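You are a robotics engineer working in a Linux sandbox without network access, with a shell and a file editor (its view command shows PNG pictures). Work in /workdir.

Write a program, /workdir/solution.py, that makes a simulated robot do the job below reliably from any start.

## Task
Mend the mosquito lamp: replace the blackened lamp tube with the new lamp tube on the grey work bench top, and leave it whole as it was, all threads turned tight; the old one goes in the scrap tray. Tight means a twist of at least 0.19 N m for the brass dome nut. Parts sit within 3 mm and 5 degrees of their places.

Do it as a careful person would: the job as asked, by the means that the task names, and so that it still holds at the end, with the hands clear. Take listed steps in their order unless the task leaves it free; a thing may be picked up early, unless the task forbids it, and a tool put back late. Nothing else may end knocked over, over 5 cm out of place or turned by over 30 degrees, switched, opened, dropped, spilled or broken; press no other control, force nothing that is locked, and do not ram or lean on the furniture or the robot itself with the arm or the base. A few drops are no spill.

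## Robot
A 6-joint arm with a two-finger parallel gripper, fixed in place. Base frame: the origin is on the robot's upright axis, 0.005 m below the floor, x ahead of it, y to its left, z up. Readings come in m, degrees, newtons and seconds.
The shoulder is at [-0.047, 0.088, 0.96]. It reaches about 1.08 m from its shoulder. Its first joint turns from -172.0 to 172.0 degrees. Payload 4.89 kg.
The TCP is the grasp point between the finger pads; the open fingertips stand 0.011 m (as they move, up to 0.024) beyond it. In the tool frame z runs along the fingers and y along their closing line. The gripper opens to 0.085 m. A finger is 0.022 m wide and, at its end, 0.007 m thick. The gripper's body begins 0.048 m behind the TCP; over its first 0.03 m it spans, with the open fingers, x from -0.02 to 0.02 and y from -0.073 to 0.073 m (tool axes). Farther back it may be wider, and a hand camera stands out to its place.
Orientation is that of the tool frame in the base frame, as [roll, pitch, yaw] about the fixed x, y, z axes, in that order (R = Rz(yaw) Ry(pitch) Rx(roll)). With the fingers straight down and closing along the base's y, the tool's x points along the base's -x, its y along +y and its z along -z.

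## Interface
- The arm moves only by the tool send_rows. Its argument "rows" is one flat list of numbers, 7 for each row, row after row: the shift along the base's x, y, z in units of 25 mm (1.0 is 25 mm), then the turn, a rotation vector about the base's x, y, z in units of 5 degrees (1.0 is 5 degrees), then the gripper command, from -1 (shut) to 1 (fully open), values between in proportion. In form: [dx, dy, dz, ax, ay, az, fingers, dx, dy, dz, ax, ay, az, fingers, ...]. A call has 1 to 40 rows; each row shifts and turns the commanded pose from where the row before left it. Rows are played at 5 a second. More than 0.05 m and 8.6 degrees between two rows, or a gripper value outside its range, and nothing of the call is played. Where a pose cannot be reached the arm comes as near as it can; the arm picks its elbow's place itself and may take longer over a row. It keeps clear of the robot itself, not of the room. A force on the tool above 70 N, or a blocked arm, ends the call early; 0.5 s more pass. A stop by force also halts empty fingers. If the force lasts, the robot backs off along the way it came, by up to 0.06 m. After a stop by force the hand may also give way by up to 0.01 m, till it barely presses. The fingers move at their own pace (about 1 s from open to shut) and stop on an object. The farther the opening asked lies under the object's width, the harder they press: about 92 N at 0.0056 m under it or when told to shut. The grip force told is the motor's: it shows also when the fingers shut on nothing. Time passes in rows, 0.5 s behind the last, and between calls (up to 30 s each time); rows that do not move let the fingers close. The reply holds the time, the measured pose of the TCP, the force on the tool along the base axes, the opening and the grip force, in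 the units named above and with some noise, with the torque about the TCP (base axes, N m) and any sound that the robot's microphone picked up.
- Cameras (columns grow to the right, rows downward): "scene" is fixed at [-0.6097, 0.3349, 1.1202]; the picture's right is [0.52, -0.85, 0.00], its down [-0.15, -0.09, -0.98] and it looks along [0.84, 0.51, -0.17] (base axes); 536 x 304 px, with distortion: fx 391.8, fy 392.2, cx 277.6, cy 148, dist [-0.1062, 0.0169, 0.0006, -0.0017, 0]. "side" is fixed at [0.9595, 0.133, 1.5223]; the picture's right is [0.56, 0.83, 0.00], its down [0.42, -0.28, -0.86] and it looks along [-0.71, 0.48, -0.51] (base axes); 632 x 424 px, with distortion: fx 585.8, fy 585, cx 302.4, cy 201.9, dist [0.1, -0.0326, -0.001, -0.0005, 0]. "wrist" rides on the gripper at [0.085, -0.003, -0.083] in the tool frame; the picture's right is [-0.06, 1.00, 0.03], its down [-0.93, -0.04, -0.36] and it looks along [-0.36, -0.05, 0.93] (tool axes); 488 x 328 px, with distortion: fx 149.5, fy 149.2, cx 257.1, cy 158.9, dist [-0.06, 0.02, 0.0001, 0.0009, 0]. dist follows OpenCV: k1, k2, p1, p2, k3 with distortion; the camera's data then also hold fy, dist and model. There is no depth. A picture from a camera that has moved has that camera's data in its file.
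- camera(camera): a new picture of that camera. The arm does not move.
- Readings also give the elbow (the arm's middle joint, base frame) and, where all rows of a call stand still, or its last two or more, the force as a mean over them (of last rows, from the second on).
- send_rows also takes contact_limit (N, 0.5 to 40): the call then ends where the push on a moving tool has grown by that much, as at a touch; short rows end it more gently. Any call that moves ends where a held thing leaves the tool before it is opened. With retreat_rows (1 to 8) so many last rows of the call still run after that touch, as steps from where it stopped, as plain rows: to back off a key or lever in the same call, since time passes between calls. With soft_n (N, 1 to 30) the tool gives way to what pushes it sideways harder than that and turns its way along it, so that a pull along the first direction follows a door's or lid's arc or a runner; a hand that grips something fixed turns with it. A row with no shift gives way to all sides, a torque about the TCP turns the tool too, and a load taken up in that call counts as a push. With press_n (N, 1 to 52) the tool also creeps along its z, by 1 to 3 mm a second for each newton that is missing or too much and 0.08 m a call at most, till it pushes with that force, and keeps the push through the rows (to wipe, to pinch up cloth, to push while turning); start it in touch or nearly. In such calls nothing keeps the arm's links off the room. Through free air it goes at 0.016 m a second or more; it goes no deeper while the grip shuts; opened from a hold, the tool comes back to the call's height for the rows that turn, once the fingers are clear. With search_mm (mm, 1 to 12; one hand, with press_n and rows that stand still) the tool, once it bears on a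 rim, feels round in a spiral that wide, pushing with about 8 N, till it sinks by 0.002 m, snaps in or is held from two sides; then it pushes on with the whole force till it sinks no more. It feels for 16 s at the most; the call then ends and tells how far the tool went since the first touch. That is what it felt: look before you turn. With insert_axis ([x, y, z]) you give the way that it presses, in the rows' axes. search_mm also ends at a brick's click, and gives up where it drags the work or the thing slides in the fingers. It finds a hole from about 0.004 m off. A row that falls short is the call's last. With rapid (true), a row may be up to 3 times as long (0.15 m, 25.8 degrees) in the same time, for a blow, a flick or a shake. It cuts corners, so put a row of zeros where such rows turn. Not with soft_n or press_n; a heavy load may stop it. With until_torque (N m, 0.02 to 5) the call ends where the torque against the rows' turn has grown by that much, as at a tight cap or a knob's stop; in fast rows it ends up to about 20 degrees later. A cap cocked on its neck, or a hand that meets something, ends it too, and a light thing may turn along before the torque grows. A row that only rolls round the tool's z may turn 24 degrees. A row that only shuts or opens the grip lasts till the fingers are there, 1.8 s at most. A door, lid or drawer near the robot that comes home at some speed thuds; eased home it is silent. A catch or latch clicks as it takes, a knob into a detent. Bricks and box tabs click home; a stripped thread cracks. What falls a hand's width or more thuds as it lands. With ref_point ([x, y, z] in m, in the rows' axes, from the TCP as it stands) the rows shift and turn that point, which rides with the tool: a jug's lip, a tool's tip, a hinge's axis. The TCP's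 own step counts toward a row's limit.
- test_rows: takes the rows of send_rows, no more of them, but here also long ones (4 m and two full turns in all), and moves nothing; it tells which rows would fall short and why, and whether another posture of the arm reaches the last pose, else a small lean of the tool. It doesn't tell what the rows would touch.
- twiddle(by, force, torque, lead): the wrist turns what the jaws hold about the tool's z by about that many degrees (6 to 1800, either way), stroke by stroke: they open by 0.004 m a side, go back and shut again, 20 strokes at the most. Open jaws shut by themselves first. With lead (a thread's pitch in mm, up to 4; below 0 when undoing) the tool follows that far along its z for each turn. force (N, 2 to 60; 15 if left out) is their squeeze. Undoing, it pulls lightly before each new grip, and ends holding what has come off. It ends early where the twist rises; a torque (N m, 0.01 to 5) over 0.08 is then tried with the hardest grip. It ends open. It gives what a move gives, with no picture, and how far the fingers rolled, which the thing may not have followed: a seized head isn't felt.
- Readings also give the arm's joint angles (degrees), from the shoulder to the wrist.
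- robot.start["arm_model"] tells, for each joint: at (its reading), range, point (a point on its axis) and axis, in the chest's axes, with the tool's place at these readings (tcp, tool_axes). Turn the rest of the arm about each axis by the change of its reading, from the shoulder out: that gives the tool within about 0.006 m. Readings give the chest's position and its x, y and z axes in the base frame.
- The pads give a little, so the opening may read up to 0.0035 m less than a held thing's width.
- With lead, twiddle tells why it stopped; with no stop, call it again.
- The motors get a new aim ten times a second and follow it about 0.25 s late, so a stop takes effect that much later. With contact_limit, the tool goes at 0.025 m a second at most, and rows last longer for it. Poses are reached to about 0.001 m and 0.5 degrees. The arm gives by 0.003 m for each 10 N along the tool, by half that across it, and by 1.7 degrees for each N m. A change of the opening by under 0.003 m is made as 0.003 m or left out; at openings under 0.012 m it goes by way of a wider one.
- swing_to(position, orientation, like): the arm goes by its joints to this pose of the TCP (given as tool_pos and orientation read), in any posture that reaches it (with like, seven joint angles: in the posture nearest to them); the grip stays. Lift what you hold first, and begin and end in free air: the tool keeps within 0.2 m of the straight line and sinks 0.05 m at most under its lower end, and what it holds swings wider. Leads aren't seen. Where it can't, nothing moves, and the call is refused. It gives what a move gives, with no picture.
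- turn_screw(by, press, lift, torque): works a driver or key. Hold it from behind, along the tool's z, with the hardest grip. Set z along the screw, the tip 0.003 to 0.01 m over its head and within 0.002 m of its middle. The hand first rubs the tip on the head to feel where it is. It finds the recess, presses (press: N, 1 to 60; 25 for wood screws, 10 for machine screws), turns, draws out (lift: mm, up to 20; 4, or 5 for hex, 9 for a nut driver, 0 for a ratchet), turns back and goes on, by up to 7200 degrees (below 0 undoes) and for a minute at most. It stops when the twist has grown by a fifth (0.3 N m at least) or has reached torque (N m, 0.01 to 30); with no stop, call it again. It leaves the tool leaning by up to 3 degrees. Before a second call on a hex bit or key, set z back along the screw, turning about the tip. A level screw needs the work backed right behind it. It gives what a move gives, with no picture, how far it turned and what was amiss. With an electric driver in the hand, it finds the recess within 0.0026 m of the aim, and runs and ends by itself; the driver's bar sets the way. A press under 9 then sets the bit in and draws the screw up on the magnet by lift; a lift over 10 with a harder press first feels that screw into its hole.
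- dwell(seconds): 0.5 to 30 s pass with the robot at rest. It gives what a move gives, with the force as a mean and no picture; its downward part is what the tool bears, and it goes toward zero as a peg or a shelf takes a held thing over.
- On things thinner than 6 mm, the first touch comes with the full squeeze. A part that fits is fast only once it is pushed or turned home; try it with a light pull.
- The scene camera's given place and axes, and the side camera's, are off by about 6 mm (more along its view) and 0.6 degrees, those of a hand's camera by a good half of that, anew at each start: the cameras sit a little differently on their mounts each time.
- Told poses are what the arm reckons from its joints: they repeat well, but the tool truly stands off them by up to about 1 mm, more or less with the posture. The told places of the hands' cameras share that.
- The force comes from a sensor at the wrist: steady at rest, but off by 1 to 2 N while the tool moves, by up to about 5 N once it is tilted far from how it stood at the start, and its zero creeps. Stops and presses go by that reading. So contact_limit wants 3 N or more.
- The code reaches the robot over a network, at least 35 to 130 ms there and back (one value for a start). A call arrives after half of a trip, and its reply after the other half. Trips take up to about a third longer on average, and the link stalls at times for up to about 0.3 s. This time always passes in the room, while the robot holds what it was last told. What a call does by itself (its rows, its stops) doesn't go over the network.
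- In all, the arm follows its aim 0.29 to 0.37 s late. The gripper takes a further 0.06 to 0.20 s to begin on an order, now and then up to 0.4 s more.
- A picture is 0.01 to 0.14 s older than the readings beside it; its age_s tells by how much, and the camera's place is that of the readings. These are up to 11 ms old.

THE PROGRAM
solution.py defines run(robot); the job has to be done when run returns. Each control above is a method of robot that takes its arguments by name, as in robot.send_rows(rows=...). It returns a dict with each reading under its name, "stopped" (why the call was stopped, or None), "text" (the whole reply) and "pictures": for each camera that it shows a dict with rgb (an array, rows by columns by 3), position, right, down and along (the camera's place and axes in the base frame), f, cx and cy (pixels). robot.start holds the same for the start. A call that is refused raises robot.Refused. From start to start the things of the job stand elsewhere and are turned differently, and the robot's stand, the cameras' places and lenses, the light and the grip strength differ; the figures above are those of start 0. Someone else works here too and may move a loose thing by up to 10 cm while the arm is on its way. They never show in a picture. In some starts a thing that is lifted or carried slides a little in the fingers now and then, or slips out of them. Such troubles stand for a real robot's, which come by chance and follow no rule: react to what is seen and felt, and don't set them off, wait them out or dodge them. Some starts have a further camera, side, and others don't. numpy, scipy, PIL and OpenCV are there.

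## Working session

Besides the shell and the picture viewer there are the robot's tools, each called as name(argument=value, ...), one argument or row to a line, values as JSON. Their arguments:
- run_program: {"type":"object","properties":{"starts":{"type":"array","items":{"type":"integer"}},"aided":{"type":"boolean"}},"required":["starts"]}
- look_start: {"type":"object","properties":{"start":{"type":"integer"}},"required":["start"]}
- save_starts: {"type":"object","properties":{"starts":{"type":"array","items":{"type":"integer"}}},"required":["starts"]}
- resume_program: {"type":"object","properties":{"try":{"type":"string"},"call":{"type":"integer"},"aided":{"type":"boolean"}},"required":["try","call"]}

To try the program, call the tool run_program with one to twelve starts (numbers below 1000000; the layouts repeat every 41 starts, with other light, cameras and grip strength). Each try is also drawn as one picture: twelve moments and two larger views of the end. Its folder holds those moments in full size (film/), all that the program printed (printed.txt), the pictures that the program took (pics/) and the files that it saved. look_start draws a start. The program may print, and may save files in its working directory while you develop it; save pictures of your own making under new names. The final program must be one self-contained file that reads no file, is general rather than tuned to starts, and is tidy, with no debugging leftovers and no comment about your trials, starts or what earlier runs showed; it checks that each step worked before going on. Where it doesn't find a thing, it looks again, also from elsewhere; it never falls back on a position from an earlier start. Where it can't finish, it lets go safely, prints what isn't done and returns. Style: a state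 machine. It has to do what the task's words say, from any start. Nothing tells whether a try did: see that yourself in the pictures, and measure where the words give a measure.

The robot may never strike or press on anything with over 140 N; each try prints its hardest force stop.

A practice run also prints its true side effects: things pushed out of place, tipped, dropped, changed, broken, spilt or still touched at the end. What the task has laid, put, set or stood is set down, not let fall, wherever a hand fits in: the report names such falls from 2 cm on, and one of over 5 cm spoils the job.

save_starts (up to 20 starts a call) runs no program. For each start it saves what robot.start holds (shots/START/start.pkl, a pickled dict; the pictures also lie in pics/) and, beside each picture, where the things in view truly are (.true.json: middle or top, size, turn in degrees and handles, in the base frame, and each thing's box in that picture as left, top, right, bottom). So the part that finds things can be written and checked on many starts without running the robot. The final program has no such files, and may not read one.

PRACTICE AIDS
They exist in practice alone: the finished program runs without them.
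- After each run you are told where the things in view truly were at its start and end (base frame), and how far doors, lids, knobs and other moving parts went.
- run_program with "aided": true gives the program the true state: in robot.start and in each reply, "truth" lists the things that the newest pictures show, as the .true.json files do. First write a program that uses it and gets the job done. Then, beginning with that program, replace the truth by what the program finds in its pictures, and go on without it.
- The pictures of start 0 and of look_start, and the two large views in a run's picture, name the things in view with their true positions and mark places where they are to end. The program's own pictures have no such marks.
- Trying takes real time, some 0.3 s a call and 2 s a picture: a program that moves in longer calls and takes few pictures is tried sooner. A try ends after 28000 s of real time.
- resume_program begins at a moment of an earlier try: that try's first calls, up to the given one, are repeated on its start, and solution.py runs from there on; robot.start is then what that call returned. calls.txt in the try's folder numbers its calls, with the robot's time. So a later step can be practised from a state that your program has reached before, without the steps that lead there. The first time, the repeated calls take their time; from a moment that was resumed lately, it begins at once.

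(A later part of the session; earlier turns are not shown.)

```bash
cd /workdir && cat src/a_head.py src/b_arm.py src/c_shapes.py src/d_things.py
```

```text
"""Mend the mosquito lamp: take off nut, roof and cage, swap the blackened tube, build it up again."""
from collections import Counter
from dataclasses import dataclass, field, replace
from functools import lru_cache

import cv2
import numpy as np
from scipy import ndimage
from scipy.spatial import ConvexHull
from scipy.spatial.transform import Rotation

UP = np.array([0.0, 0.0, 1.0])


class Trouble(Exception):
    """A step did not work."""


def heading(degrees):
    return np.array([np.cos(np.radians(degrees)), np.sin(np.radians(degrees)), 0.0])


def bearing(vector):
    return float(np.degrees(np.arctan2(vector[1], vector[0])))


def wrap(degrees, period=360.0):
    return (degrees + period / 2) % period - period / 2


def turn(vector):
    """Rotation matrix of a rotation vector in degrees."""
    return cv2.Rodrigues(np.radians(np.asarray(vector, float)))[0]


def turn_vector(matrix):
    return Rotation.from_matrix(matrix).as_rotvec(degrees=True)


def unit(vector):
    return vector / np.maximum(np.linalg.norm(vector, axis=-1, keepdims=True), 1e-12)


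def flat(vector):
    return np.array([vector[0], vector[1], 0.0])


def span(vector):
    """Length of a vector's level part."""
    return float(np.hypot(vector[0], vector[1]))


@dataclass
class Pose:
    p: np.ndarray
    R: np.ndarray

    def __matmul__(self, other):
        return Pose(self.p + self.R @ other.p, self.R @ other.R)

    def inverse(self):
        return Pose(-self.R.T @ self.p, self.R.T)

    def apply(self, points):
        return np.asarray(points, float) @ self.R.T + self.p

    def shifted(self, by):
        return Pose(self.p + by, self.R)

    def turned(self, vector, about):
        rotation = turn(vector)
        return Pose(about + rotation @ (self.p - about), rotation @ self.R)

    def at_height(self, z):
        return Pose(flat(self.p) + z * UP, self.R)

    @property
    def yaw(self):
        return bearing(self.R[:, 0])

    @property
    def tilt(self):
        return float(np.degrees(np.arccos(np.clip(self.R[2, 2], -1, 1))))


def upright(position, yaw):
    return Pose(np.array(position, float), turn(yaw * UP))


def downward(position, yaw, pitch=0.0):
    """Tool pose with the fingers down and the camera toward yaw; pitch above 0 raises the camera."""
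    return Pose(np.array(position, float), turn(yaw * UP) @ turn([180, 0, 0]) @ turn([0, pitch, 0]))


# ---------------------------------------------------------------- the arm

class Reach:
    """Closed-form reach of the arm, from the joint model given at the start."""

    SPARE = 0.01

    def __init__(self, start):
        model = start["arm_model"]
        point = np.array(model["point"]) + np.array(start["chest position"])
        axis = np.array(model["axis"])
        tcp = np.array(model["tcp"]) + np.array(start["chest position"])
        self.shoulder = point[0]
        self.hand = float((tcp - point[5]) @ axis[6])
        wrist = tcp - self.hand * axis[6]
        self.aside = float((wrist - point[0]) @ axis[1])
        self.ahead = abs(float((wrist - point[4]) @ axis[5]))
        links = np.diff(point[[1, 3, 4]], axis=0)
        self.length = float(np.linalg.norm(np.cross(links, axis[1]), axis=1).sum())
        self.roll_limit = min(abs(limit) for limit in model["range"][6])

    def outward(self, position):
        """Bearing of the arm's plane when the wrist is at this position."""
        offset = position - self.shoulder
        return bearing(offset) - np.degrees(np.arcsin(min(1.0, self.aside / max(span(offset), 1e-6))))

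    def posture(self, pose):
        """The reach to spare (m) and the last joint's angle (degrees) at a tool pose."""
        wrist = pose.p - self.hand * pose.R[:, 2]
        across = heading(self.outward(wrist) + 90)
        out = unit(np.cross(pose.R[:, 2], across))
        stretch = np.linalg.norm(np.cross(wrist - self.ahead * out - self.shoulder, across))
        roll = np.degrees(np.arctan2(np.cross(-out, pose.R[:, 0]) @ pose.R[:, 2], -out @ pose.R[:, 0]))
        return min(self.length - stretch, stretch - 0.28), float(roll)

    def allows(self, pose):
        slack, roll = self.posture(pose)
        return slack >= self.SPARE + 0.002 and abs(roll) <= self.roll_limit - 12

    def radius(self, z):
        """How far from the shoulder the tool reaches with ease at a height, its fingers down."""
        level = np.sqrt((self.length - 2 * self.SPARE) ** 2 - (z + self.hand - self.shoulder[2]) ** 2)
        return float(np.hypot(level + self.ahead, self.aside))

    def pulled_in(self, pose):
        """The nearest pose toward the robot that is within reach."""
        offset = flat(pose.p - self.shoulder)
        return pose.shifted(min(0.0, self.radius(pose.p[2]) - span(offset)) * unit(offset))

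    def leaned(self, pose, pivot):
        """The pose, leaned toward the robot about a point of the tool as far as the reach needs it."""
        point = pose.apply(pivot)
        axis = np.cross(UP, unit(flat(self.shoulder - point)))
        leaning = (pose.turned(angle * axis, point) for angle in np.arange(0, 40, 0.5))
        return next((choice for choice in leaning if self.posture(choice)[0] >= self.SPARE), pose)


class Arm:
    """Moves the tool to poses and keeps track of the commanded one."""

    FULL_GAP = 0.085
    GIVE = np.array([0.00015, 0.00015, 0.0003])

    def __init__(self, robot):
        self.robot = robot
        self.reading = robot.start
        self.reach = Reach(robot.start)
        self.aim = self.pose
        self.opening = self.gap
        self.pivot = np.zeros(3)

    @property
    def pose(self):
        angles = Rotation.from_euler("xyz", self.reading["orientation"], degrees=True)
        return Pose(np.array(self.reading["tool_pos"]), angles.as_matrix())

    @property
    def gap(self):
        return self.reading["finger_gap"]

    @property
    def squeeze(self):
        return self.reading["grasp_force"]

    @property
    def force(self):
        return np.array(self.reading.get("mean force", self.reading["contact_force"]))

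    @property
    def twist(self):
        return self.reading["torque"][2]

    def facing_out(self, position):
        """The tool yaw that has the camera on the robot's side and the last joint in mid range."""
        return self.reach.outward(position) + 180

    def _split(self, pose):
        """A tool orientation as a lean and a yaw that is unwrapped to suit the last joint."""
        axis = np.cross(-UP, pose.R[:, 2])
        lean = unit(axis) * np.degrees(np.arctan2(np.linalg.norm(axis), -pose.R[2, 2]))
        middle = self.facing_out(pose.p - self.reach.hand * pose.R[:, 2]) - self.reach.posture(pose)[1]
        return lean, middle + wrap(bearing((turn(-lean) @ pose.R)[:, 0]) - middle)

    def _between(self, first, last, step, swing):
        (lean0, yaw0), (lean1, yaw1) = self._split(first), self._split(last)
        angle = np.linalg.norm(lean1 - lean0) + abs(yaw1 - yaw0)
        count = int(np.ceil(max(1, np.linalg.norm(last.p - first.p) / step, angle / swing) - 1e-6))
        return [Pose(first.p + k * (last.p - first.p),
                     turn(lean0 + k * (lean1 - lean0)) @ downward(UP, yaw0 + k * (yaw1 - yaw0)).R)
                for k in np.arange(1, count + 1) / count]

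    def _play(self, poses, **options):
        """Sends a row for each pose. Returns why the arm stopped, or None."""
        fingers = float(np.clip(2 * self.opening / self.FULL_GAP - 1, -1, 1))
        for begin in range(0, len(poses), 40):
            rows, last = [], self.aim
            for pose in poses[begin:begin + 40]:
                rows += [*((pose.p - last.p) / 0.025), *(turn_vector(pose.R @ last.R.T) / 5), fingers]
                last = pose
            self.reading = self.robot.send_rows(rows=[float(value) for value in rows], **options)
            self.aim = last
            if self.reading["stopped"]:
                break
        self._track()
        return self.reading["stopped"]

    def _track(self):
        """Corrects the idea of the commanded pose where the robot has changed it by itself."""
        pose = self.pose
        if self.reading["stopped"]:
            self.aim = pose.shifted(-self.GIVE * self.force)
        elif np.linalg.norm(self.force) < 1.5 + 5 * span(pose.R[:, 2]):
            miss, twist = pose.p - self.aim.p, turn_vector(pose.R @ self.aim.R.T)
            self.aim = Pose(self.aim.p + miss - 0.9 * np.clip(miss, -0.001, 0.001),
                            turn(twist - 0.9 * np.clip(twist, -0.5, 0.5)) @ self.aim.R)

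    def move(self, *goals, step=0.03, swing=8.0, rest=0, **options):
        """Goes through the goals in straight lines. Returns why the arm stopped, or None."""
        poses = [self.aim]
        for first, last in zip((self.aim,) + goals, goals):
            for pose in self._between(first, last, step, swing):
                poses += self._between(poses[-1], self.reach.leaned(pose, self.pivot), 1.5 * step, 8.2)
        return self._play(poses[1:] + poses[-1:] * rest, **options)

    def nudge(self, by, **options):
        return self.move(self.aim.shifted(by), **options)

    def settle(self, goal):
        """Goes to a nearby pose and trims away what the pivot misses it by."""
        self.move(goal, step=0.005, rest=1)
        for _ in range(3):
            miss = flat(goal.apply(self.pivot) - self.pose.apply(self.pivot))
            if span(miss) > 0.0004:
                self.nudge(0.8 * miss, rest=1)

    def roll(self, degrees, swing, **options):
        """Turns the tool about its own axis, anticlockwise as seen from above."""
        count = int(np.ceil(abs(degrees) / swing))
        return self._play([Pose(self.aim.p, self.aim.R @ turn(-degrees * (k + 1) / count * UP))
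                           for k in range(count)], **options)

    def press(self, **options):
        """Presses lightly downward, and goes on as far as that takes the tool."""
        self._play([self.aim] * 8, press_n=4, insert_axis=[0.0, 0.0, -1.0], **options)
        self.aim = self.pose.shifted(-self.GIVE * self.force)

    def fingers(self, opening):
        self.opening = float(np.clip(opening, 0.0, self.FULL_GAP))
        self.wait()

    def wait(self):
        self._play([self.aim] * 2)


# ---------------------------------------------------------------- shapes

class Solid:
    """A convex piece of a thing, with points strewn along its edges."""

    def __init__(self, corners, spacing=0.003):
        self.corners = np.array(corners, float)
        hull = ConvexHull(self.corners)
        self.planes = np.unique(hull.equations.round(7), axis=0)
        self.middle = self.corners.mean(axis=0)
        self.radius = np.linalg.norm(self.corners - self.middle, axis=1).max()
        rows = []
        for face, neighbours in enumerate(hull.neighbors):
            for corner, other in enumerate(neighbours):
                normals = hull.equations[[face, other], :3]
                if other > face and normals[0] @ normals[1] < 0.9999:
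                    first, last = self.corners[np.delete(hull.simplices[face], corner)]
                    length = np.linalg.norm(last - first)
                    count = max(1, round(length / spacing))
                    rows += [[*(first + (k + 0.5) / count * (last - first)), *((last - first) / count),
                              *normals.ravel()] for k in range(count)]
        self.points, self.steps, self.left, self.right = np.hsplit(np.array(rows), 4)
        self.sharp = np.sum(self.left * self.right, axis=1) < 0.4

    def edges(self, eye):
        """Points, directions and weights of the outline and the creases that face an eye."""
        sight = eye - self.points
        left, right = np.sum(sight * self.left, axis=1) > 0, np.sum(sight * self.right, axis=1) > 0
        weight = (left != right) + 0.4 * (left & right & self.sharp)
        return self.points[weight > 0], self.steps[weight > 0], weight[weight > 0]

    def distance(self, points):
        return (points @ self.planes[:, :3].T + self.planes[:, 3]).max(axis=1)

    def hides(self, eye, points, margin):
        """Which of the points lie behind this solid when it is grown by a margin."""
        sight = points - eye
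        near = np.linalg.norm(np.cross(unit(sight), self.middle - eye), axis=1) < self.radius + 2 * abs(margin)
        height = self.planes[:, :3] @ eye + self.planes[:, 3] - margin
        slope = sight[near] @ self.planes[:, :3].T + 1e-12
        crossing = -height / slope
        enter = np.where(slope < 0, crossing, 0).max(axis=1, initial=0)
        near[near] = enter < np.where(slope > 0, crossing, 1).min(axis=1, initial=1)
        return near


def block(x, y, z):
    return Solid([(a, b, c) for a in x for b in y for c in z])


def either(half):
    return -half, half


def lathe(profile, x=0.0, y=0.0, sides=20):
    """A round solid from its (radius, height) pairs."""
    return Solid([radius * heading(angle) + (x, y, z) for radius, z in profile
                  for angle in np.linspace(0, 360, sides, endpoint=False)])


def slab(half_x, half_y, rounding, profile):
    """A solid with rounded corners from its (inset, height) pairs."""
    return Solid([((rounding - inset) * heading(angle) + (half_x - rounding, half_y - rounding, z)) * (a, b, 1)
                  for inset, z in profile for a in (-1, 1) for b in (-1, 1) for angle in (0, 30, 60, 90)])


def walls(half_x, half_y, thickness, heights):
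    signs = [(1, 1), (-1, 1), (-1, -1), (1, -1), (1, 1)]
    return [Solid([(a * (half_x - inset), b * (half_y - inset), z)
                   for a, b in signs[k:k + 2] for inset in (0, thickness) for z in heights]) for k in range(4)]


def fingertip(gap):
    """How far the fingertips stand beyond the TCP at an opening."""
    return float(np.interp(gap, [0.0, 0.027, 0.045, 0.055, 0.07, 0.085], [0.024, 0.0236, 0.0217, 0.02, 0.0163, 0.011]))


@lru_cache
def gripper(gap):
    """The gripper's convex pieces in the tool frame."""
    tip, pad = fingertip(gap), gap / 2
    knuckle = tip - 0.038
    finger = [(0.011, pad, tip), (0.011, pad + 0.007, tip), (0.011, pad, knuckle), (0.011, pad + 0.016, knuckle)]
    links = [(0.014, pad, knuckle), (0.014, pad + 0.016, knuckle), (0.02, pad, tip - 0.05),
             (0.014, pad + 0.032, tip - 0.055), (0.02, 0.006, -0.085), (0.014, 0.05 + pad / 3, -0.085)]
    palm = [(0.02, 0.03, -0.048), (0.036, 0.04, -0.078), (0.036, 0.04, -0.15)]
    return ([Solid([(a * x, side * y, z) for x, y, z in piece for a in (-1, 1)], spacing=1.0)
             for piece in (finger, links) for side in (-1, 1)]
            + [Solid([(a * x, b * y, z) for x, y, z in palm for a in (-1, 1) for b in (-1, 1)], spacing=1.0)])


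@lru_cache
def swept_hand(gap, up):
    """The room that gripper, wrist and camera take as they come straight down; up is in the tool frame."""
    wrist = lathe([(0.059, -0.078), (0.059, -0.3)], sides=12)
    camera = block((0.03, 0.115), either(0.03), (-0.135, -0.07))
    return [Solid(np.vstack([solid.corners, solid.corners + 0.3 * np.array(up)]), spacing=1.0)
            for solid in gripper(gap) + [wrist, camera]]


# The lamp's proportions (m); the size of the one at hand is found from the pictures.
BASE_TOP, SOCKET_TOP, SOCKET_X, ROD_TOP = 0.0195, 0.033, 0.0223, 0.1593
CAGE_HEIGHT, CAGE_HALF = 0.1093, (0.043, 0.0264)
ROOF_SEAT, ROOF_HALF, PLATE, BOSS_TOP, BOSS_WIDTH = 0.1235, (0.0565, 0.028), (0.008, 0.0095), 0.0235, 0.0312
NUT_SEAT, NUT_HEIGHT, NUT_WIDTH, THREAD, LEAD = 0.147, 0.0202, 0.0267, 0.006, 0.001
TUBE_LENGTH, TUBE_WIDTH, TUBE_THICKNESS, FOOT_HALF, FOOT_TOP = 0.0965, 0.025, 0.0117, (0.0078, 0.0157), 0.0245
TRAY_HALF, TRAY_RIM, TRAY_FLOOR = (0.065, 0.0445), 0.0285, 0.004

BASE = [slab(0.0701, 0.0488, 0.005, [(0.002, 0.0), (0.0, 0.003), (0.0, BASE_TOP - 0.003), (0.002, BASE_TOP)]),
        block(either(0.0386), either(0.0228), (BASE_TOP, SOCKET_TOP)),
        lathe([(0.0025, SOCKET_TOP), (0.0025, ROD_TOP)], sides=10)]
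CAGE = walls(*CAGE_HALF, 0.0026, (0.0, CAGE_HEIGHT))
ROOF = [block(either(ROOF_HALF[0]), either(ROOF_HALF[1]), PLATE),
        lathe([(BOSS_WIDTH / 2, PLATE[1]), (BOSS_WIDTH / 2, BOSS_TOP)]),
        *(block((side * 0.0445, side * ROOF_HALF[0]), either(ROOF_HALF[1]), (0.0, PLATE[0])) for side in (-1, 1))]
NUT = [lathe([(0.0138, 0.0), (0.0138, 0.017), (0.0097, 0.0188), (0.004, NUT_HEIGHT)])]
GLASS = [(TUBE_THICKNESS / 2, FOOT_TOP), (TUBE_THICKNESS / 2, TUBE_LENGTH - 0.0052),
         (0.005, TUBE_LENGTH - 0.0025), (0.002, TUBE_LENGTH)]
TUBE = [block(either(FOOT_HALF[0]), either(FOOT_HALF[1]), (0.0, FOOT_TOP)),
        *(lathe(GLASS, y=side * (TUBE_WIDTH - TUBE_THICKNESS) / 2, sides=14) for side in (-1, 1))]
TRAY = [slab(*TRAY_HALF, 0.01, [(0.002, 0.0), (0.0, TRAY_RIM)])]


@dataclass
class Grip:
    """A way to take a thing from above: the width between the pads, the fingertips' height, the tool's yaws."""
    width: float
    tips: float
    yaws: tuple


NUT_GRIP = Grip(NUT_WIDTH, 0.003, tuple(range(0, 360, 15)))
ROOF_GRIP = Grip(BOSS_WIDTH, PLATE[1] + 0.002, (90, 270))
ROOF_ANY_WAY = replace(ROOF_GRIP, yaws=NUT_GRIP.yaws)
CAGE_GRIP = Grip(2 * CAGE_HALF[1], CAGE_HEIGHT - 0.034, (0, 180))
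TUBE_GRIP = Grip(TUBE_WIDTH, TUBE_LENGTH - 0.024, (0, 180))
TUBE_PINCH = Grip(TUBE_THICKNESS, TUBE_LENGTH - 0.024, (90, 270))


@dataclass
class Seating:
    """How a part goes into its seat: from how high, from what height on it is home, and where it is tried (mm)."""
    depth: float
    home: float
    tries: tuple = ((0, 0),)


CAGE_SEATING = Seating(SOCKET_TOP - BASE_TOP, 0.005)
TUBE_SEATING = replace(CAGE_SEATING, tries=((0, 0), (1, 0), (-1, 0), (0, 0.8), (0, -0.8), (2, 0), (-2, 0), (0, 0)))
ROOF_SEATING = Seating(ROD_TOP - BASE_TOP - CAGE_HEIGHT, 0.0025)
NUT_SEATING = Seating(ROD_TOP - NUT_SEAT - THREAD, 0.0025)


@dataclass(eq=False)
class Thing:
    name: str
    solids: list
    colour: str = None
    pose: Pose = None
    size: np.ndarray = field(default_factory=lambda: np.ones(3))

    def to_world(self, points):
        return self.pose.apply(np.asarray(points) * self.size)

    def to_own(self, points):
        return self.pose.inverse().apply(points) / self.size

    def distance(self, points):
        own = self.to_own(points)
        return np.min([solid.distance(own) for solid in self.solids], axis=0)

    def hides(self, eye, points, margin):
        eye, points = self.to_own(eye), self.to_own(points)
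        return np.any([solid.hides(eye, points, margin) for solid in self.solids], axis=0)

    def at(self, pose):
        return replace(self, pose=pose)

    @property
    def corners(self):
        return self.to_world(np.vstack([solid.corners for solid in self.solids]))

    @property
    def outline(self):
        return self.to_world(np.vstack([solid.points for solid in self.solids]))

    @property
    def middle(self):
        corners = np.vstack([solid.corners for solid in self.solids])
        return self.to_world((corners.min(axis=0) + corners.max(axis=0)) / 2)
```

```bash
cd /workdir && cat src/i_hand.py
```

```text
# ---------------------------------------------------------------- handling

SQUEEZE = 0.004         # how far the opening is set under a held thing's width
LEEWAY = 0.016          # how far the opening is set over the width of a thing to be taken
PAD_MIDDLE = 0.009      # from the fingertips to the middle of the grip
FEELING = {"step": 0.001, "contact_limit": 3}
WARY = {"step": 0.005, "contact_limit": 6}


def best(options, complaint):
    """The choice with the highest mark among (mark, choice) pairs."""
    if not options:
        raise Trouble(complaint)
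    return max(options, key=lambda option: option[0])[1]


def top_mark(options):
    return max((mark for mark, _ in options), default=-np.inf)


def grip_pose(thing, grip, yaw, pitch=0.0):
    """The tool pose that has the pads on a thing's axis and the fingertips' lower corner at the grip's height."""
    pose = downward(thing.to_world(grip.tips * UP), thing.pose.yaw + yaw, pitch)
    pads = pose.shifted(abs(pose.R[2]) @ (0.011, 0, PAD_MIDDLE) * UP)
    return pads.shifted((PAD_MIDDLE - fingertip(grip.width)) * pads.R[:, 2])


class Hand:
    """Takes things, carries them and puts them down."""

    def __init__(self, arm, scene):
        self.arm, self.scene = arm, scene
        self.held = None
        self.hold = None

    def tool_for(self, pose):
        """The tool pose that puts the held thing at a pose."""
        return pose @ self.hold.inverse()

    def _holding(self, thing, pose):
        self.held, self.hold = thing, self.arm.pose.inverse() @ pose
        self.arm.pivot = self.hold.p
        thing.pose = pose

    def check_grip(self):
        if self.held:
            self.held.pose = self.arm.pose @ self.hold
            if self.arm.squeeze < 3:
                raise Trouble(f"the {self.held.name} slipped out")

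    def move(self, *goals, **options):
        """A move that is to meet nothing."""
        stopped = self.arm.move(*goals, **options)
        self.check_grip()
        if stopped:
            self.scene.bumps.append(self.arm.pose)
            raise Trouble("the hand met something on its way")

    def touch(self, depth):
        """Feels downward. Returns whether something was met."""
        stopped = self.arm.nudge(-depth * UP, **FEELING)
        self.check_grip()
        return bool(stopped)

    def raised(self, pose, height=HEADROOM):
        """The pose, raised till the fingers and what they hold are at least so high over the bench."""
        low = pose.apply(fingertip(self.arm.opening) * UP)[2]
        if self.held:
            low = min(low, self.held.at(pose @ self.hold).corners[:, 2].min())
        return pose.shifted(max(0.0, self.scene.level + height - low) * UP)

    def go_over(self, pose):
        self.move(self.raised(self.arm.aim), self.raised(pose), step=0.02 if self.held else 0.03, rest=2)

    def grips(self, thing, grip, pitches=(0,), goals=()):
        """Marked tool poses for taking a thing such that, if goals are given, it can be put at one of them.

        A pitch counts against a pose, the more so if it keeps the camera from seeing the thing's side."""
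        allows = self.arm.reach.allows
        poses = [(pitch, grip_pose(thing, grip, yaw, pitch)) for yaw in grip.yaws for pitch in pitches]
        return [(self.scene.comfort(pose, grip.width + LEEWAY, thing) - 0.0003 * max(-pitch, 3 * pitch), (grip, pose))
                for pitch, pose in poses
                if allows(pose) and (not goals or any(allows(goal @ thing.pose.inverse() @ pose) for goal in goals))]

    def close_on(self, thing, width):
        """Shuts the fingers on a thing, which thereby comes to lie midway between them."""
        self.arm.fingers(width - SQUEEZE)
        if self.arm.squeeze < 6 or abs(self.arm.gap - width) > 0.003:
            raise Trouble(f"the fingers did not find the {thing.name}")
        across = unit(flat(self.arm.pose.R[:, 1]))
        pads = self.arm.pose.apply((fingertip(width) - PAD_MIDDLE) * UP)
        return thing.pose.shifted(across * (across @ (pads - thing.pose.p)))

    def take(self, thing, grips):
        arm, scene = self.arm, self.scene
        grip, pose = best(grips, f"the {thing.name} is out of reach")
        width = grip.width * scene.scale
        arm.opening = width + LEEWAY
        self.go_over(pose)
        self.move(self.raised(pose, thing.corners[:, 2].max() - scene.level + 0.02), rest=1, **WARY)
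        view, believed = scene.look(), thing.pose
        if thing in scene.mounted:
            scene.track_lamp(view)
        else:
            seen = scene.confirm(thing, view, within=0.007)
            thing.pose = seen.turned(np.clip(wrap(believed.yaw - seen.yaw) / 2, -1, 1) * UP, seen.p)
        pose = thing.pose @ believed.inverse() @ pose
        self.move(pose.at_height(arm.aim.p[2]))
        self.move(pose, step=0.002, contact_limit=4)
        arm.settle(pose)
        pose = self.close_on(thing, width)
        if thing.solids is not TUBE:
            arm.fingers(width - 2 * SQUEEZE)
        if not self.lift(thing, pose, pull=8):
            raise Trouble(f"the {thing.name} does not come free")

    def lift(self, thing, pose, pull):
        """Lifts the gripped thing unless that takes more than a given pull. Returns whether it came free."""
        arm, start = self.arm, self.arm.aim
        hold = arm.pose.inverse() @ pose
        stopped = (arm.nudge(0.008 * UP, step=0.001, contact_limit=pull) or arm.force[2] < -pull
                   or arm.nudge(0.027 * UP, step=0.003, contact_limit=pull))
        if stopped and arm.squeeze > 3:
            arm.move(start, step=0.002)
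            return False
        self.scene.mounted.discard(thing)
        self._holding(thing, arm.pose @ hold)
        self.check_grip()
        return True

    def study(self):
        """Looks at the held thing, and takes it into account if it has slid in the fingers."""
        view, thing = self.scene.look(), self.held
        others = self.scene.others(thing)
        pads = self.arm.pose @ upright((fingertip(self.arm.gap) - PAD_MIDDLE) * UP, 0)
        spin = 25.0 * (thing.solids in (TUBE, ROOF))
        steady = fit(thing, [view], np.array([0.001, 0, 0.001, 0, 0.2, spin, 0, 0, 0]), others, (3, 2, 2, 2), pads)
        doubt = np.array([0.0015, 0.0003, 0.006, 0.5, 8.0, spin, 0, 0, 0])
        fits = [fit(thing.at(thing.pose.shifted(-sag * UP)), [view], doubt, others, (8, 6, 4, 3, 2, 2), pads)
                for sag in np.arange(0, 0.04, 0.006)]
        found = max([steady] + fits, key=lambda fitted: agreement(fitted, [view], others) + 0.1 * (fitted is steady)
                    - 3 * np.linalg.norm(fitted.pose.p - thing.pose.p))
        spun = thing.at(thing.pose @ upright(0 * UP, (thing.pose.inverse() @ found.pose).yaw))
        slide = max(np.linalg.norm(found.corners - spun.corners, axis=1).mean(), span(found.pose.p - spun.pose.p))
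        self._holding(thing, found.pose if slide > 0.0025 else spun.pose)
        return view

    def let_go(self):
        """Opens the fingers and draws the hand up."""
        arm = self.arm
        self.held, arm.pivot = None, np.zeros(3)
        if arm.force[2] > 2:
            arm.nudge(arm.GIVE[2] * (arm.force[2] - 1) * UP)
        arm.fingers(arm.gap + LEEWAY)
        back = arm.aim.shifted(-0.035 * arm.aim.R[:, 2])
        arm.move(back, self.raised(back), step=0.015, rest=2)

    def put_down_anyhow(self):
        """Lowers what is held till something bears it, and lets go."""
        if self.held and self.arm.squeeze > 3:
            self.arm.nudge(-(self.arm.pose.p[2] - self.scene.level) * UP, step=0.002, contact_limit=3)
        self.let_go()

    def parking_place(self):
        arm, scene, thing = self.arm, self.scene, self.held
        options = []
        for mark, pose in scene.free_places(thing, scene.others(thing)):
            mark += scene.prospects(thing.at(pose), thing)
            for goal in (pose, pose @ upright(0 * UP, 180)):
                if arm.reach.allows(self.tool_for(goal)):
                    options.append((mark + scene.comfort(self.tool_for(goal), arm.gap + LEEWAY, thing), goal))
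        return best(options, f"there is no room for the {thing.name}")

    def set_down(self):
        """Stands the held thing on a free place of the bench."""
        scene, thing, goal = self.scene, self.held, self.parking_place()
        self.go_over(self.tool_for(goal))
        if scene.bench.looks_taken(thing.at(goal), self.study(), scene.others()):
            scene.bench.rule_out(thing.at(goal))
            raise Trouble(f"something stands where the {thing.name} was to go")
        self.move(self.tool_for(goal).shifted(0.02 * UP), **WARY)
        met = self.touch(0.07)
        if thing.pose.p[2] > scene.level + 0.004:
            self.study()
        if not met or thing.pose.p[2] > scene.level + 0.007:
            scene.bench.rule_out(thing)
            raise Trouble(f"the {thing.name} did not come to rest on the bench")
        thing.pose = upright(scene.under(thing.pose.p), thing.pose.yaw)
        self.let_go()
        thing.pose = scene.confirm(thing, scene.look(), within=0.007)

    def lower_into(self, goal, seating):
        """Lowers the held part, a little aside each time that it meets the rim. Returns whether something bears it."""
        arm, over = self.arm, self.tool_for(goal).shifted((seating.depth + 0.003) * UP)
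        for aside in np.array(seating.tries) / 1000:
            arm.move(arm.aim.at_height(over.p[2]), step=0.005)
            arm.settle(over.shifted(over.R[:, :2] @ aside))
            if not self.touch(seating.depth + 0.011):
                return False
            if arm.pose.p[2] < over.p[2] - 0.009:
                break
        return True

    def work_in(self, home, search):
        """Presses the held part down, feeling round wherever it catches. Returns whether it came below a height."""
        arm, part = self.arm, self.held
        for _ in range(5):
            arm.press()
            self.check_grip()
            caught = part.pose.p[2]
            if caught < home:
                self.study()
                return part.pose.p[2] < home
            arm.press(search_mm=search)
            self.check_grip()
            if part.pose.p[2] > caught - 0.003:
                break
        return False

    def mount(self, yaws, seating):
        """Lowers the held part into its seat, at the yaw that has the camera outward and the wrist in mid range."""
        arm, scene, part = self.arm, self.scene, self.held
        outward = unit(flat(scene.seat(part).p - scene.base.pose.p))
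        tools = {yaw: self.tool_for(scene.seat(part, yaw)) for yaw in yaws}
        yaw = best([(200 * outward @ tool.R[:, 0] - abs(arm.reach.posture(tool)[1]), yaw)
                    for yaw, tool in tools.items() if arm.reach.allows(tool)],
                   f"the seat of the {part.name} is out of reach")
        for twist, search in ((0, 3), (0, 5), (2, 4), (-2, 4)):
            self.go_over(tools[yaw])
            scene.track_lamp(self.study())
            goal = scene.seat(part, yaw + twist)
            self.move(self.tool_for(goal).at_height(arm.aim.p[2]))
            self.move(self.tool_for(goal).shifted((seating.depth + 0.015) * UP), rest=1, **WARY)
            self.study()
            if self.lower_into(goal, seating) and self.work_in(goal.p[2] + seating.home, search):
                break
            self.lift(part, part.pose, pull=8)
        else:
            raise Trouble(f"the {part.name} did not go into its seat")
        if part is scene.roof:
            arm.roll(wrap(scene.seat(part, yaw).yaw - part.pose.yaw), 1)
        scene.mounted.add(part)
        self.let_go()
        view = scene.look()
        scene.track_lamp(view)
        scene.confirm(part, view)

    def laying_path(self, along, side):
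        """Tool poses that tip the held tube over its foot into the tray while it swivels between the pads."""
        tray, scale = self.scene.tray, self.scene.scale
        floor = tray.pose.p + TRAY_FLOOR * UP
        pads = (fingertip(self.arm.gap) - PAD_MIDDLE) * UP
        lever, half = self.hold.inverse().apply(pads)[2], TUBE_LENGTH * scale / 2
        path = []
        for tilt in np.arange(25.0, 91.0, 2.5):
            edge = floor + np.interp(tilt, (25, 50, 72), (0.005 - half, 0.008 - half, -half)) * along
            axis = np.sin(np.radians(tilt)) * along + np.cos(np.radians(tilt)) * UP
            spot = edge + lever * axis + FOOT_HALF[0] * np.cross(axis, np.cross(UP, along))
            pose = downward(spot, bearing(side * along), -side * np.interp(tilt, (25, 70), (25, 0)))
            if spot[2] > floor[2] + PAD_MIDDLE + 0.003:
                path.append(pose.shifted(-pose.R @ pads))
        return path

    def lay_in_tray(self):
        arm, scene, tube = self.arm, self.scene, self.held
        pads = (fingertip(arm.gap) - PAD_MIDDLE) * UP
        options = []
        for along in (scene.tray.pose.R[:, 0], -scene.tray.pose.R[:, 0]):
            for side in (1, -1):
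                path = self.laying_path(along, side)
                slack, roll = np.transpose([arm.reach.posture(pose) for pose in path])
                if abs(roll).max() < arm.reach.roll_limit - 20:
                    room = min(scene.comfort(pose, arm.gap, tube, scene.tray) for pose in path[::4] + path[-1:])
                    options.append((room + min(slack.min() - 0.02, 0), (along, side)))
        along, side = best(options, "the scrap tray is out of reach")
        across = scene.tray.pose.R[:, 1]
        beside = 0.08 * across * np.sign(across @ (arm.reach.shoulder - scene.tray.pose.p))
        self.go_over(self.laying_path(along, side)[0].shifted(beside))
        scene.tray.pose = scene.confirm(scene.tray, self.study(), within=0.015)
        path = self.laying_path(along, side)
        inside = path[0].shifted(0.015 * along + 0.012 * UP)
        self.go_over(inside)
        self.move(inside.shifted(0.04 * UP), inside, path[0].shifted(0.012 * UP), **WARY)
        if not self.touch(0.03) or arm.pose.p[2] > path[0].p[2] + 0.012:
            raise Trouble("the blackened tube did not reach the floor of the tray")
        self.hold = self.hold.shifted((arm.pose.p[2] - path[0].p[2]) / -path[0].R[2, 2] * UP)
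        arm.pivot = pads
        arm.move(*self.laying_path(along, side), contact_limit=20)
        foot = scene.tray.to_world((TRAY_FLOOR + FOOT_HALF[0]) * UP) - TUBE_LENGTH / 2 * along
        tube.pose = upright(foot, bearing(along)).turned(90 * np.cross(UP, along), foot)
        self.let_go()
```

```bash
cd /workdir && cat src/j_job.py
```

```text
# ---------------------------------------------------------------- the nut

STROKE = 270.0          # degrees that the wrist turns the nut in one go
LAST_ARC = 22           # degrees that it turns the snug nut before the lamp is looked at again
SNUG = 0.1              # N m
TIGHT = 0.3             # N m, aimed at
TIGHT_ENOUGH = 0.26     # N m, the 0.19 asked for and a margin for the sensor


class Wrench:
    """Turns the nut on its rod. Every grip on it also tells where the lamp's axis is."""

    def __init__(self, arm, scene, hand):
        self.arm, self.scene, self.hand = arm, scene, hand

    @property
    def rise(self):
        return self.scene.seats[self.scene.nut][2] - NUT_SEAT

    def set_rise(self, rise):
        self.scene.seats[self.scene.nut] = (NUT_SEAT + np.clip(rise, 0, THREAD)) * UP
        self.scene.place_lamp(self.scene.base.pose)

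    def pose(self, turned):
        """The tool pose at the nut, with the fingertips well clear of the roof."""
        scene = self.scene
        tips = scene.base.to_world(NUT_SEAT * UP) + max(0.007, self.rise + NUT_GRIP.tips) * UP
        return downward(tips + fingertip(NUT_WIDTH) * UP, self.arm.facing_out(tips) + turned)

    def approach(self, turned):
        self.arm.opening = NUT_WIDTH + LEEWAY
        self.hand.go_over(self.pose(turned))
        self.scene.track_lamp(self.scene.look())
        self.hand.move(self.pose(turned), step=0.002, contact_limit=4)

    def grip(self, turned):
        arm = self.arm
        if arm.opening < NUT_WIDTH:
            arm.fingers(NUT_WIDTH + LEEWAY)
        self.hand.move(Pose(self.pose(turned).p, arm.aim.R), step=0.005)
        swing = turned + arm.reach.posture(arm.aim)[1]
        if abs(swing) > 10:
            arm.roll(swing, 23)
        arm.settle(self.pose(turned))
        self.hand.close_on(self.scene.nut, NUT_WIDTH * self.scene.scale)
        self.feel_axis()

    def feel_axis(self):
        across, base = unit(flat(self.arm.pose.R[:, 1])), self.scene.base.pose
        self.scene.place_lamp(base.shifted(across * (across @ (self.arm.pose.p - base.p))))

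    def bear_down(self, newtons):
        self.hand.move(self.arm.aim.shifted((self.arm.force[2] - newtons) * self.arm.GIVE[2] * UP), step=0.002, rest=2)

    def centre(self, turned=-45):
        self.approach(turned + 90)
        self.grip(turned + 90)
        self.grip(turned)

    def undo(self):
        """Unscrews the nut and lifts it off."""
        arm, scene = self.arm, self.scene
        self.centre()
        arm.fingers(0.0)
        self.bear_down(15)
        arm.roll(30, 4)
        self.bear_down(0)
        for _ in range(14):
            self.grip(-STROKE / 2)
            self.bear_down(2)
            arm.roll(STROKE, 15)
            self.feel_axis()
            self.set_rise(self.rise + LEAD * STROKE / 360)
            if self.rise > 0.75 * THREAD and self.comes_off():
                return
        raise Trouble("the nut does not come off")

    def comes_off(self):
        self.arm.wait()
        self.bear_down(0)
        if not self.hand.lift(self.scene.nut, self.scene.nut.pose, pull=4):
            return False
        self.arm.fingers(NUT_WIDTH - 2 * SQUEEZE)
        self.set_rise(THREAD)
        return True

    def run_down(self):
        """Turns the nut on till it is snug. Returns whether it has come all the way down to the roof."""
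        arm, early_stops = self.arm, 0
        self.centre()
        for _ in range(14):
            self.grip(STROKE / 2)
            self.bear_down(8)
            stopped = arm.roll(-STROKE, 8, until_torque=SNUG)
            self.feel_axis()
            self.set_rise(self.rise - LEAD * (STROKE / 2 + arm.reach.posture(arm.pose)[1]) / 360)
            if stopped and self.rise < THREAD / 3:
                return True
            early_stops += bool(stopped)
            if early_stops > 1:
                break
        return False

    def tighten(self, turned, press):
        """Turns the snug nut on by small steps, bearing down to keep the lamp still.

        Returns the highest twist that the nut bore for two steps running."""
        arm = self.arm
        zero, twists, borne = arm.twist, [0.0], 0.0
        self.centre(turned)
        arm.fingers(0.0)
        self.bear_down(press)
        self.bear_down(press)
        while borne < TIGHT and len(twists) <= LAST_ARC / 2:
            arm.roll(-2, 2)
            twists.append(arm.twist - zero)
            borne = max(borne, min(twists[-2:]))
        self.hand.let_go()
        return borne


# ---------------------------------------------------------------- the job

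class Repair:
    """The state machine. Each state does one step, checks it and returns the next state."""

    TRIES = 6

    def __init__(self, robot):
        self.arm = Arm(robot)
        self.scene = Scene(self.arm)
        self.hand = Hand(self.arm, self.scene)
        self.wrench = Wrench(self.arm, self.scene, self.hand)
        self.views = []
        self.scrapped = False
        self.twist = 0.0
        self.step_back = {self.measure_lamp: self.find_lamp, self.tighten_nut: self.run_nut_down}

    def run(self):
        state, upset, failures = self.find_lamp, False, Counter()
        while state:
            try:
                if upset:
                    self.recover()
                state, upset = state(), False
            except (Trouble, ValueError, self.arm.robot.Refused) as trouble:
                print(f"{state.__name__}: {trouble}")
                failures[state] += 1
                if failures[state] >= self.TRIES:
                    self.give_up()
                    return
                state, upset = self.step_back.get(state, state), True

    def recover(self):
        """Brings about what every state starts from: an empty hand over things whose places are known."""
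        scene, hand, thing = self.scene, self.hand, self.hand.held
        self.arm.wait()
        if thing and self.arm.squeeze > 3 and hand.lift(thing, self.arm.pose @ hand.hold, pull=10):
            hand.set_down()
        else:
            hand.let_go()
            if thing:
                thing.pose = upright(scene.under(thing.pose.p), thing.pose.yaw)
                scene.locate(thing)
        if scene.bench:
            scene.locate(scene.base)

    def give_up(self):
        scene = self.scene
        undone = [f"the {part.name} is not on the lamp"
                  for part in (scene.new_tube, scene.cage, scene.roof, scene.nut) if part not in scene.mounted]
        if not self.scrapped:
            undone.append("the blackened tube is not in the scrap tray")
        if self.twist < TIGHT_ENOUGH:
            undone.append("the dome nut is not tightened")
        print("Not done: " + "; ".join(undone or ["the last check of the lamp"]))
        self.hand.put_down_anyhow()

    def find_lamp(self):
        """Sweeps the camera over the bench, then circles the likeliest place till that stays the likeliest."""
        scene = self.scene
        ahead, views = bearing(self.arm.robot.start["tool_pos"]), []
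        for bearings in ((-36, -12, 12, 36), (60, 85), (-60, -85)):
            views += [scene.look_from(0.7 * heading(ahead + aside), OVERVIEW + 0.06) for aside in bearings]
            middle = scene.under(0.76 * heading(ahead + np.mean(bearings)))
            scene.calibration.grey = bench_grey(views, lattice(middle, 0.55, 0, 0.01).reshape(-1, 3))
            lamp = scene.likeliest_lamp(views, middle)
            for _ in range(3 if lamp else 0):
                spot = scene.under(lamp.middle)
                self.views = scene.wide_views(spot, 0.2) + views
                lamp = scene.likeliest_lamp(self.views, spot) or lamp
                if span(lamp.middle - spot) < 0.1 and credit(lamp, self.views) > CREDIBLE:
                    scene.level = lamp.pose.p[2]
                    scene.place_lamp(lamp.pose, lamp.size)
                    return self.measure_lamp
        raise Trouble("the lamp is not to be found")

    def measure_lamp(self):
        """Views from all sides give the lamp's place and size and the camera's mount; a touch gives the height."""
        arm, scene, hand = self.arm, self.scene, self.hand
        close = scene.close_views(scene.base.pose.p, (-135, -45, 45, 135))
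        lamp, searches = scene.lamp, (16, 12, 10, 8, 6, 4, 3, 2, 2)
        for views in (close[1:3], close):
            lamp = fit(lamp, self.views[:6] + views, leeway(lift=0.01, size=0.04), searches=searches, calibrate=True)
        if min(credit(lamp, [view]) for view in close) < PLAUSIBLE:
            scene.calibration.mount = np.zeros(6)
            raise Trouble("the lamp is not where it was seen")
        scene.level = lamp.pose.p[2]
        scene.place_lamp(lamp.pose, lamp.size + 0.006)

        arm.opening = 0.045
        plate = scene.roof.to_world(PLATE[1] * UP) + fingertip(arm.opening) * UP
        facing = arm.facing_out(plate)
        pose = downward(plate, facing + wrap(lamp.pose.yaw + 90 - facing, 180))
        hand.go_over(pose)
        scene.confirm(scene.base, scene.look())
        hand.move(pose.shifted(0.024 * UP), **WARY)
        if not hand.touch(0.046):
            raise Trouble("the fingers did not find the lamp's roof")
        error = (arm.pose.p[2] - plate[2]) * UP
        hand.move(hand.raised(pose))
        scene.calibration.mount[:3] += close[0].told.R.T @ error
        scene.level += error[2]
        scene.place_lamp(lamp.pose.shifted(error))
        self.views += close
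        return self.survey_bench

    def survey_bench(self):
        """Finds the new tube, the tray and the free room on the bench."""
        scene, centre = self.scene, self.scene.base.pose.p
        views, self.views = self.views or scene.wide_views(centre, 0.3) + scene.wide_views(centre, 0.12), []
        scene.calibration.grey = bench_grey(views, lattice(centre, 0.16, 0, 0.005).reshape(-1, 3))
        for thing in (scene.tray, scene.new_tube):
            found = guesses(thing, views, centre, 0.45, scene.others(thing))
            if not found:
                raise Trouble(f"the {thing.name} is not to be seen")
            thing.pose = found[0].pose
            scene.locate(thing)
        scene.bench = Bench(views, centre, scene.others())
        return self.remove_nut

    def remove_nut(self):
        if self.scene.nut in self.scene.mounted:
            self.wrench.undo()
            self.hand.set_down()
        return self.remove_roof

    def remove(self, part, grip):
        if part in self.scene.mounted:
            self.hand.take(part, self.hand.grips(part, grip))
            self.hand.set_down()

    def remove_roof(self):
        self.remove(self.scene.roof, ROOF_GRIP)
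        return self.remove_cage

    def remove_cage(self):
        self.remove(self.scene.cage, CAGE_GRIP)
        return self.tell_tubes_apart

    def tell_tubes_apart(self):
        """The blackened tube is the one whose glass is much darker just over the foot than higher up."""
        scene = self.scene
        sockets = [np.array([side * SOCKET_X, 0, BASE_TOP + 0.0005]) for side in (1, -1)]
        broadside = wrap(scene.base.pose.yaw + 90 - self.arm.facing_out(scene.base.pose.p), 180)
        views = []
        for turns, back in (((-20, 20), 0.07), ((-50, 0, 50), 0.12)):
            views += scene.close_views(scene.base.pose.p, broadside + np.array(turns), back)
            scene.track_lamp(views[-1])
            soot = [np.mean([sootiness(view, scene.base, socket) for view in views]) for socket in sockets]
            if abs(soot[0] - soot[1]) > 0.3:
                bad, good = sockets if soot[0] > soot[1] else sockets[::-1]
                scene.seats.update({scene.old_tube: bad, scene.new_tube: bad, scene.sound_tube: good})
                scene.mounted |= {scene.old_tube, scene.sound_tube}
                scene.place_lamp(scene.base.pose)
                return self.scrap_old_tube
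        raise Trouble("neither tube looks blackened")

    def scrap_old_tube(self):
        scene, hand, tube = self.scene, self.hand, self.scene.old_tube
        covered = scene.tray_cover() > 0.06
        if tube not in scene.mounted:
            self.scrapped = covered
            if self.scrapped:
                return self.fit_new_tube
            scene.locate(tube)
        hand.take(tube, hand.grips(tube, TUBE_GRIP))
        hand.lay_in_tray()
        return self.scrap_old_tube

    def refit(self, part, grips, seating, yaws=(0,)):
        """Puts a part on the lamp by the first of its grips.

        A part that stands too cramped for that is first fetched to a free place, by any grip and a leaning hand."""
        scene, hand = self.scene, self.hand
        for pitches in (range(-35, 36, 5), ()):
            scene.locate(part)
            if part in scene.mounted:
                return
            direct = hand.grips(part, grips[0], goals=[scene.seat(part, yaw) for yaw in yaws])
            leaning = [option for grip in grips for option in hand.grips(part, grip, pitches)]
            if top_mark(leaning) <= top_mark(direct) + 0.02:
                break
            hand.take(part, leaning)
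            hand.set_down()
        hand.take(part, direct)
        hand.mount(yaws, seating)

    def fit_new_tube(self):
        self.refit(self.scene.new_tube, (TUBE_GRIP, TUBE_PINCH), TUBE_SEATING, (0, 180))
        return self.fit_cage

    def fit_cage(self):
        self.refit(self.scene.cage, (CAGE_GRIP,), CAGE_SEATING)
        return self.fit_roof

    def fit_roof(self):
        self.refit(self.scene.roof, (ROOF_GRIP, ROOF_ANY_WAY), ROOF_SEATING)
        return self.fit_nut

    def fit_nut(self):
        self.refit(self.scene.nut, (NUT_GRIP,), NUT_SEATING, NUT_GRIP.yaws)
        return self.run_nut_down

    def run_nut_down(self):
        """A nut that binds on its way down, or never takes, is taken off again and put on anew."""
        if self.scene.nut not in self.scene.mounted:
            return self.fit_nut
        home = self.wrench.run_down()
        self.hand.let_go()
        if not home:
            self.wrench.undo()
            raise Trouble("the nut does not run down its thread")
        return self.tighten_nut

    def tighten_nut(self):
        """The pads hold best on the nut's flats, so each try goes on from where the last one ended."""
        scene, press = self.scene, 16.0
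        for tries in range(6):
            yaw = scene.base.pose.yaw
            self.twist = self.wrench.tighten(-tries * LAST_ARC, press)
            scene.locate(scene.base)
            if self.twist >= TIGHT_ENOUGH:
                return self.inspect
            if abs(wrap(scene.base.pose.yaw - yaw)) > 3:
                press = min(press + 12, 40)
        raise Trouble("the nut does not get tight")

    def inspect(self):
        scene = self.scene
        view = scene.look()
        for part in (scene.roof, scene.nut):
            scene.confirm(part, view)
        self.hand.move(self.hand.raised(self.arm.aim, OVERVIEW))
        print(f"The lamp is mended; its nut took a twist of {self.twist:.2f} N m.")
        return None


def run(robot):
    Repair(robot).run()
```

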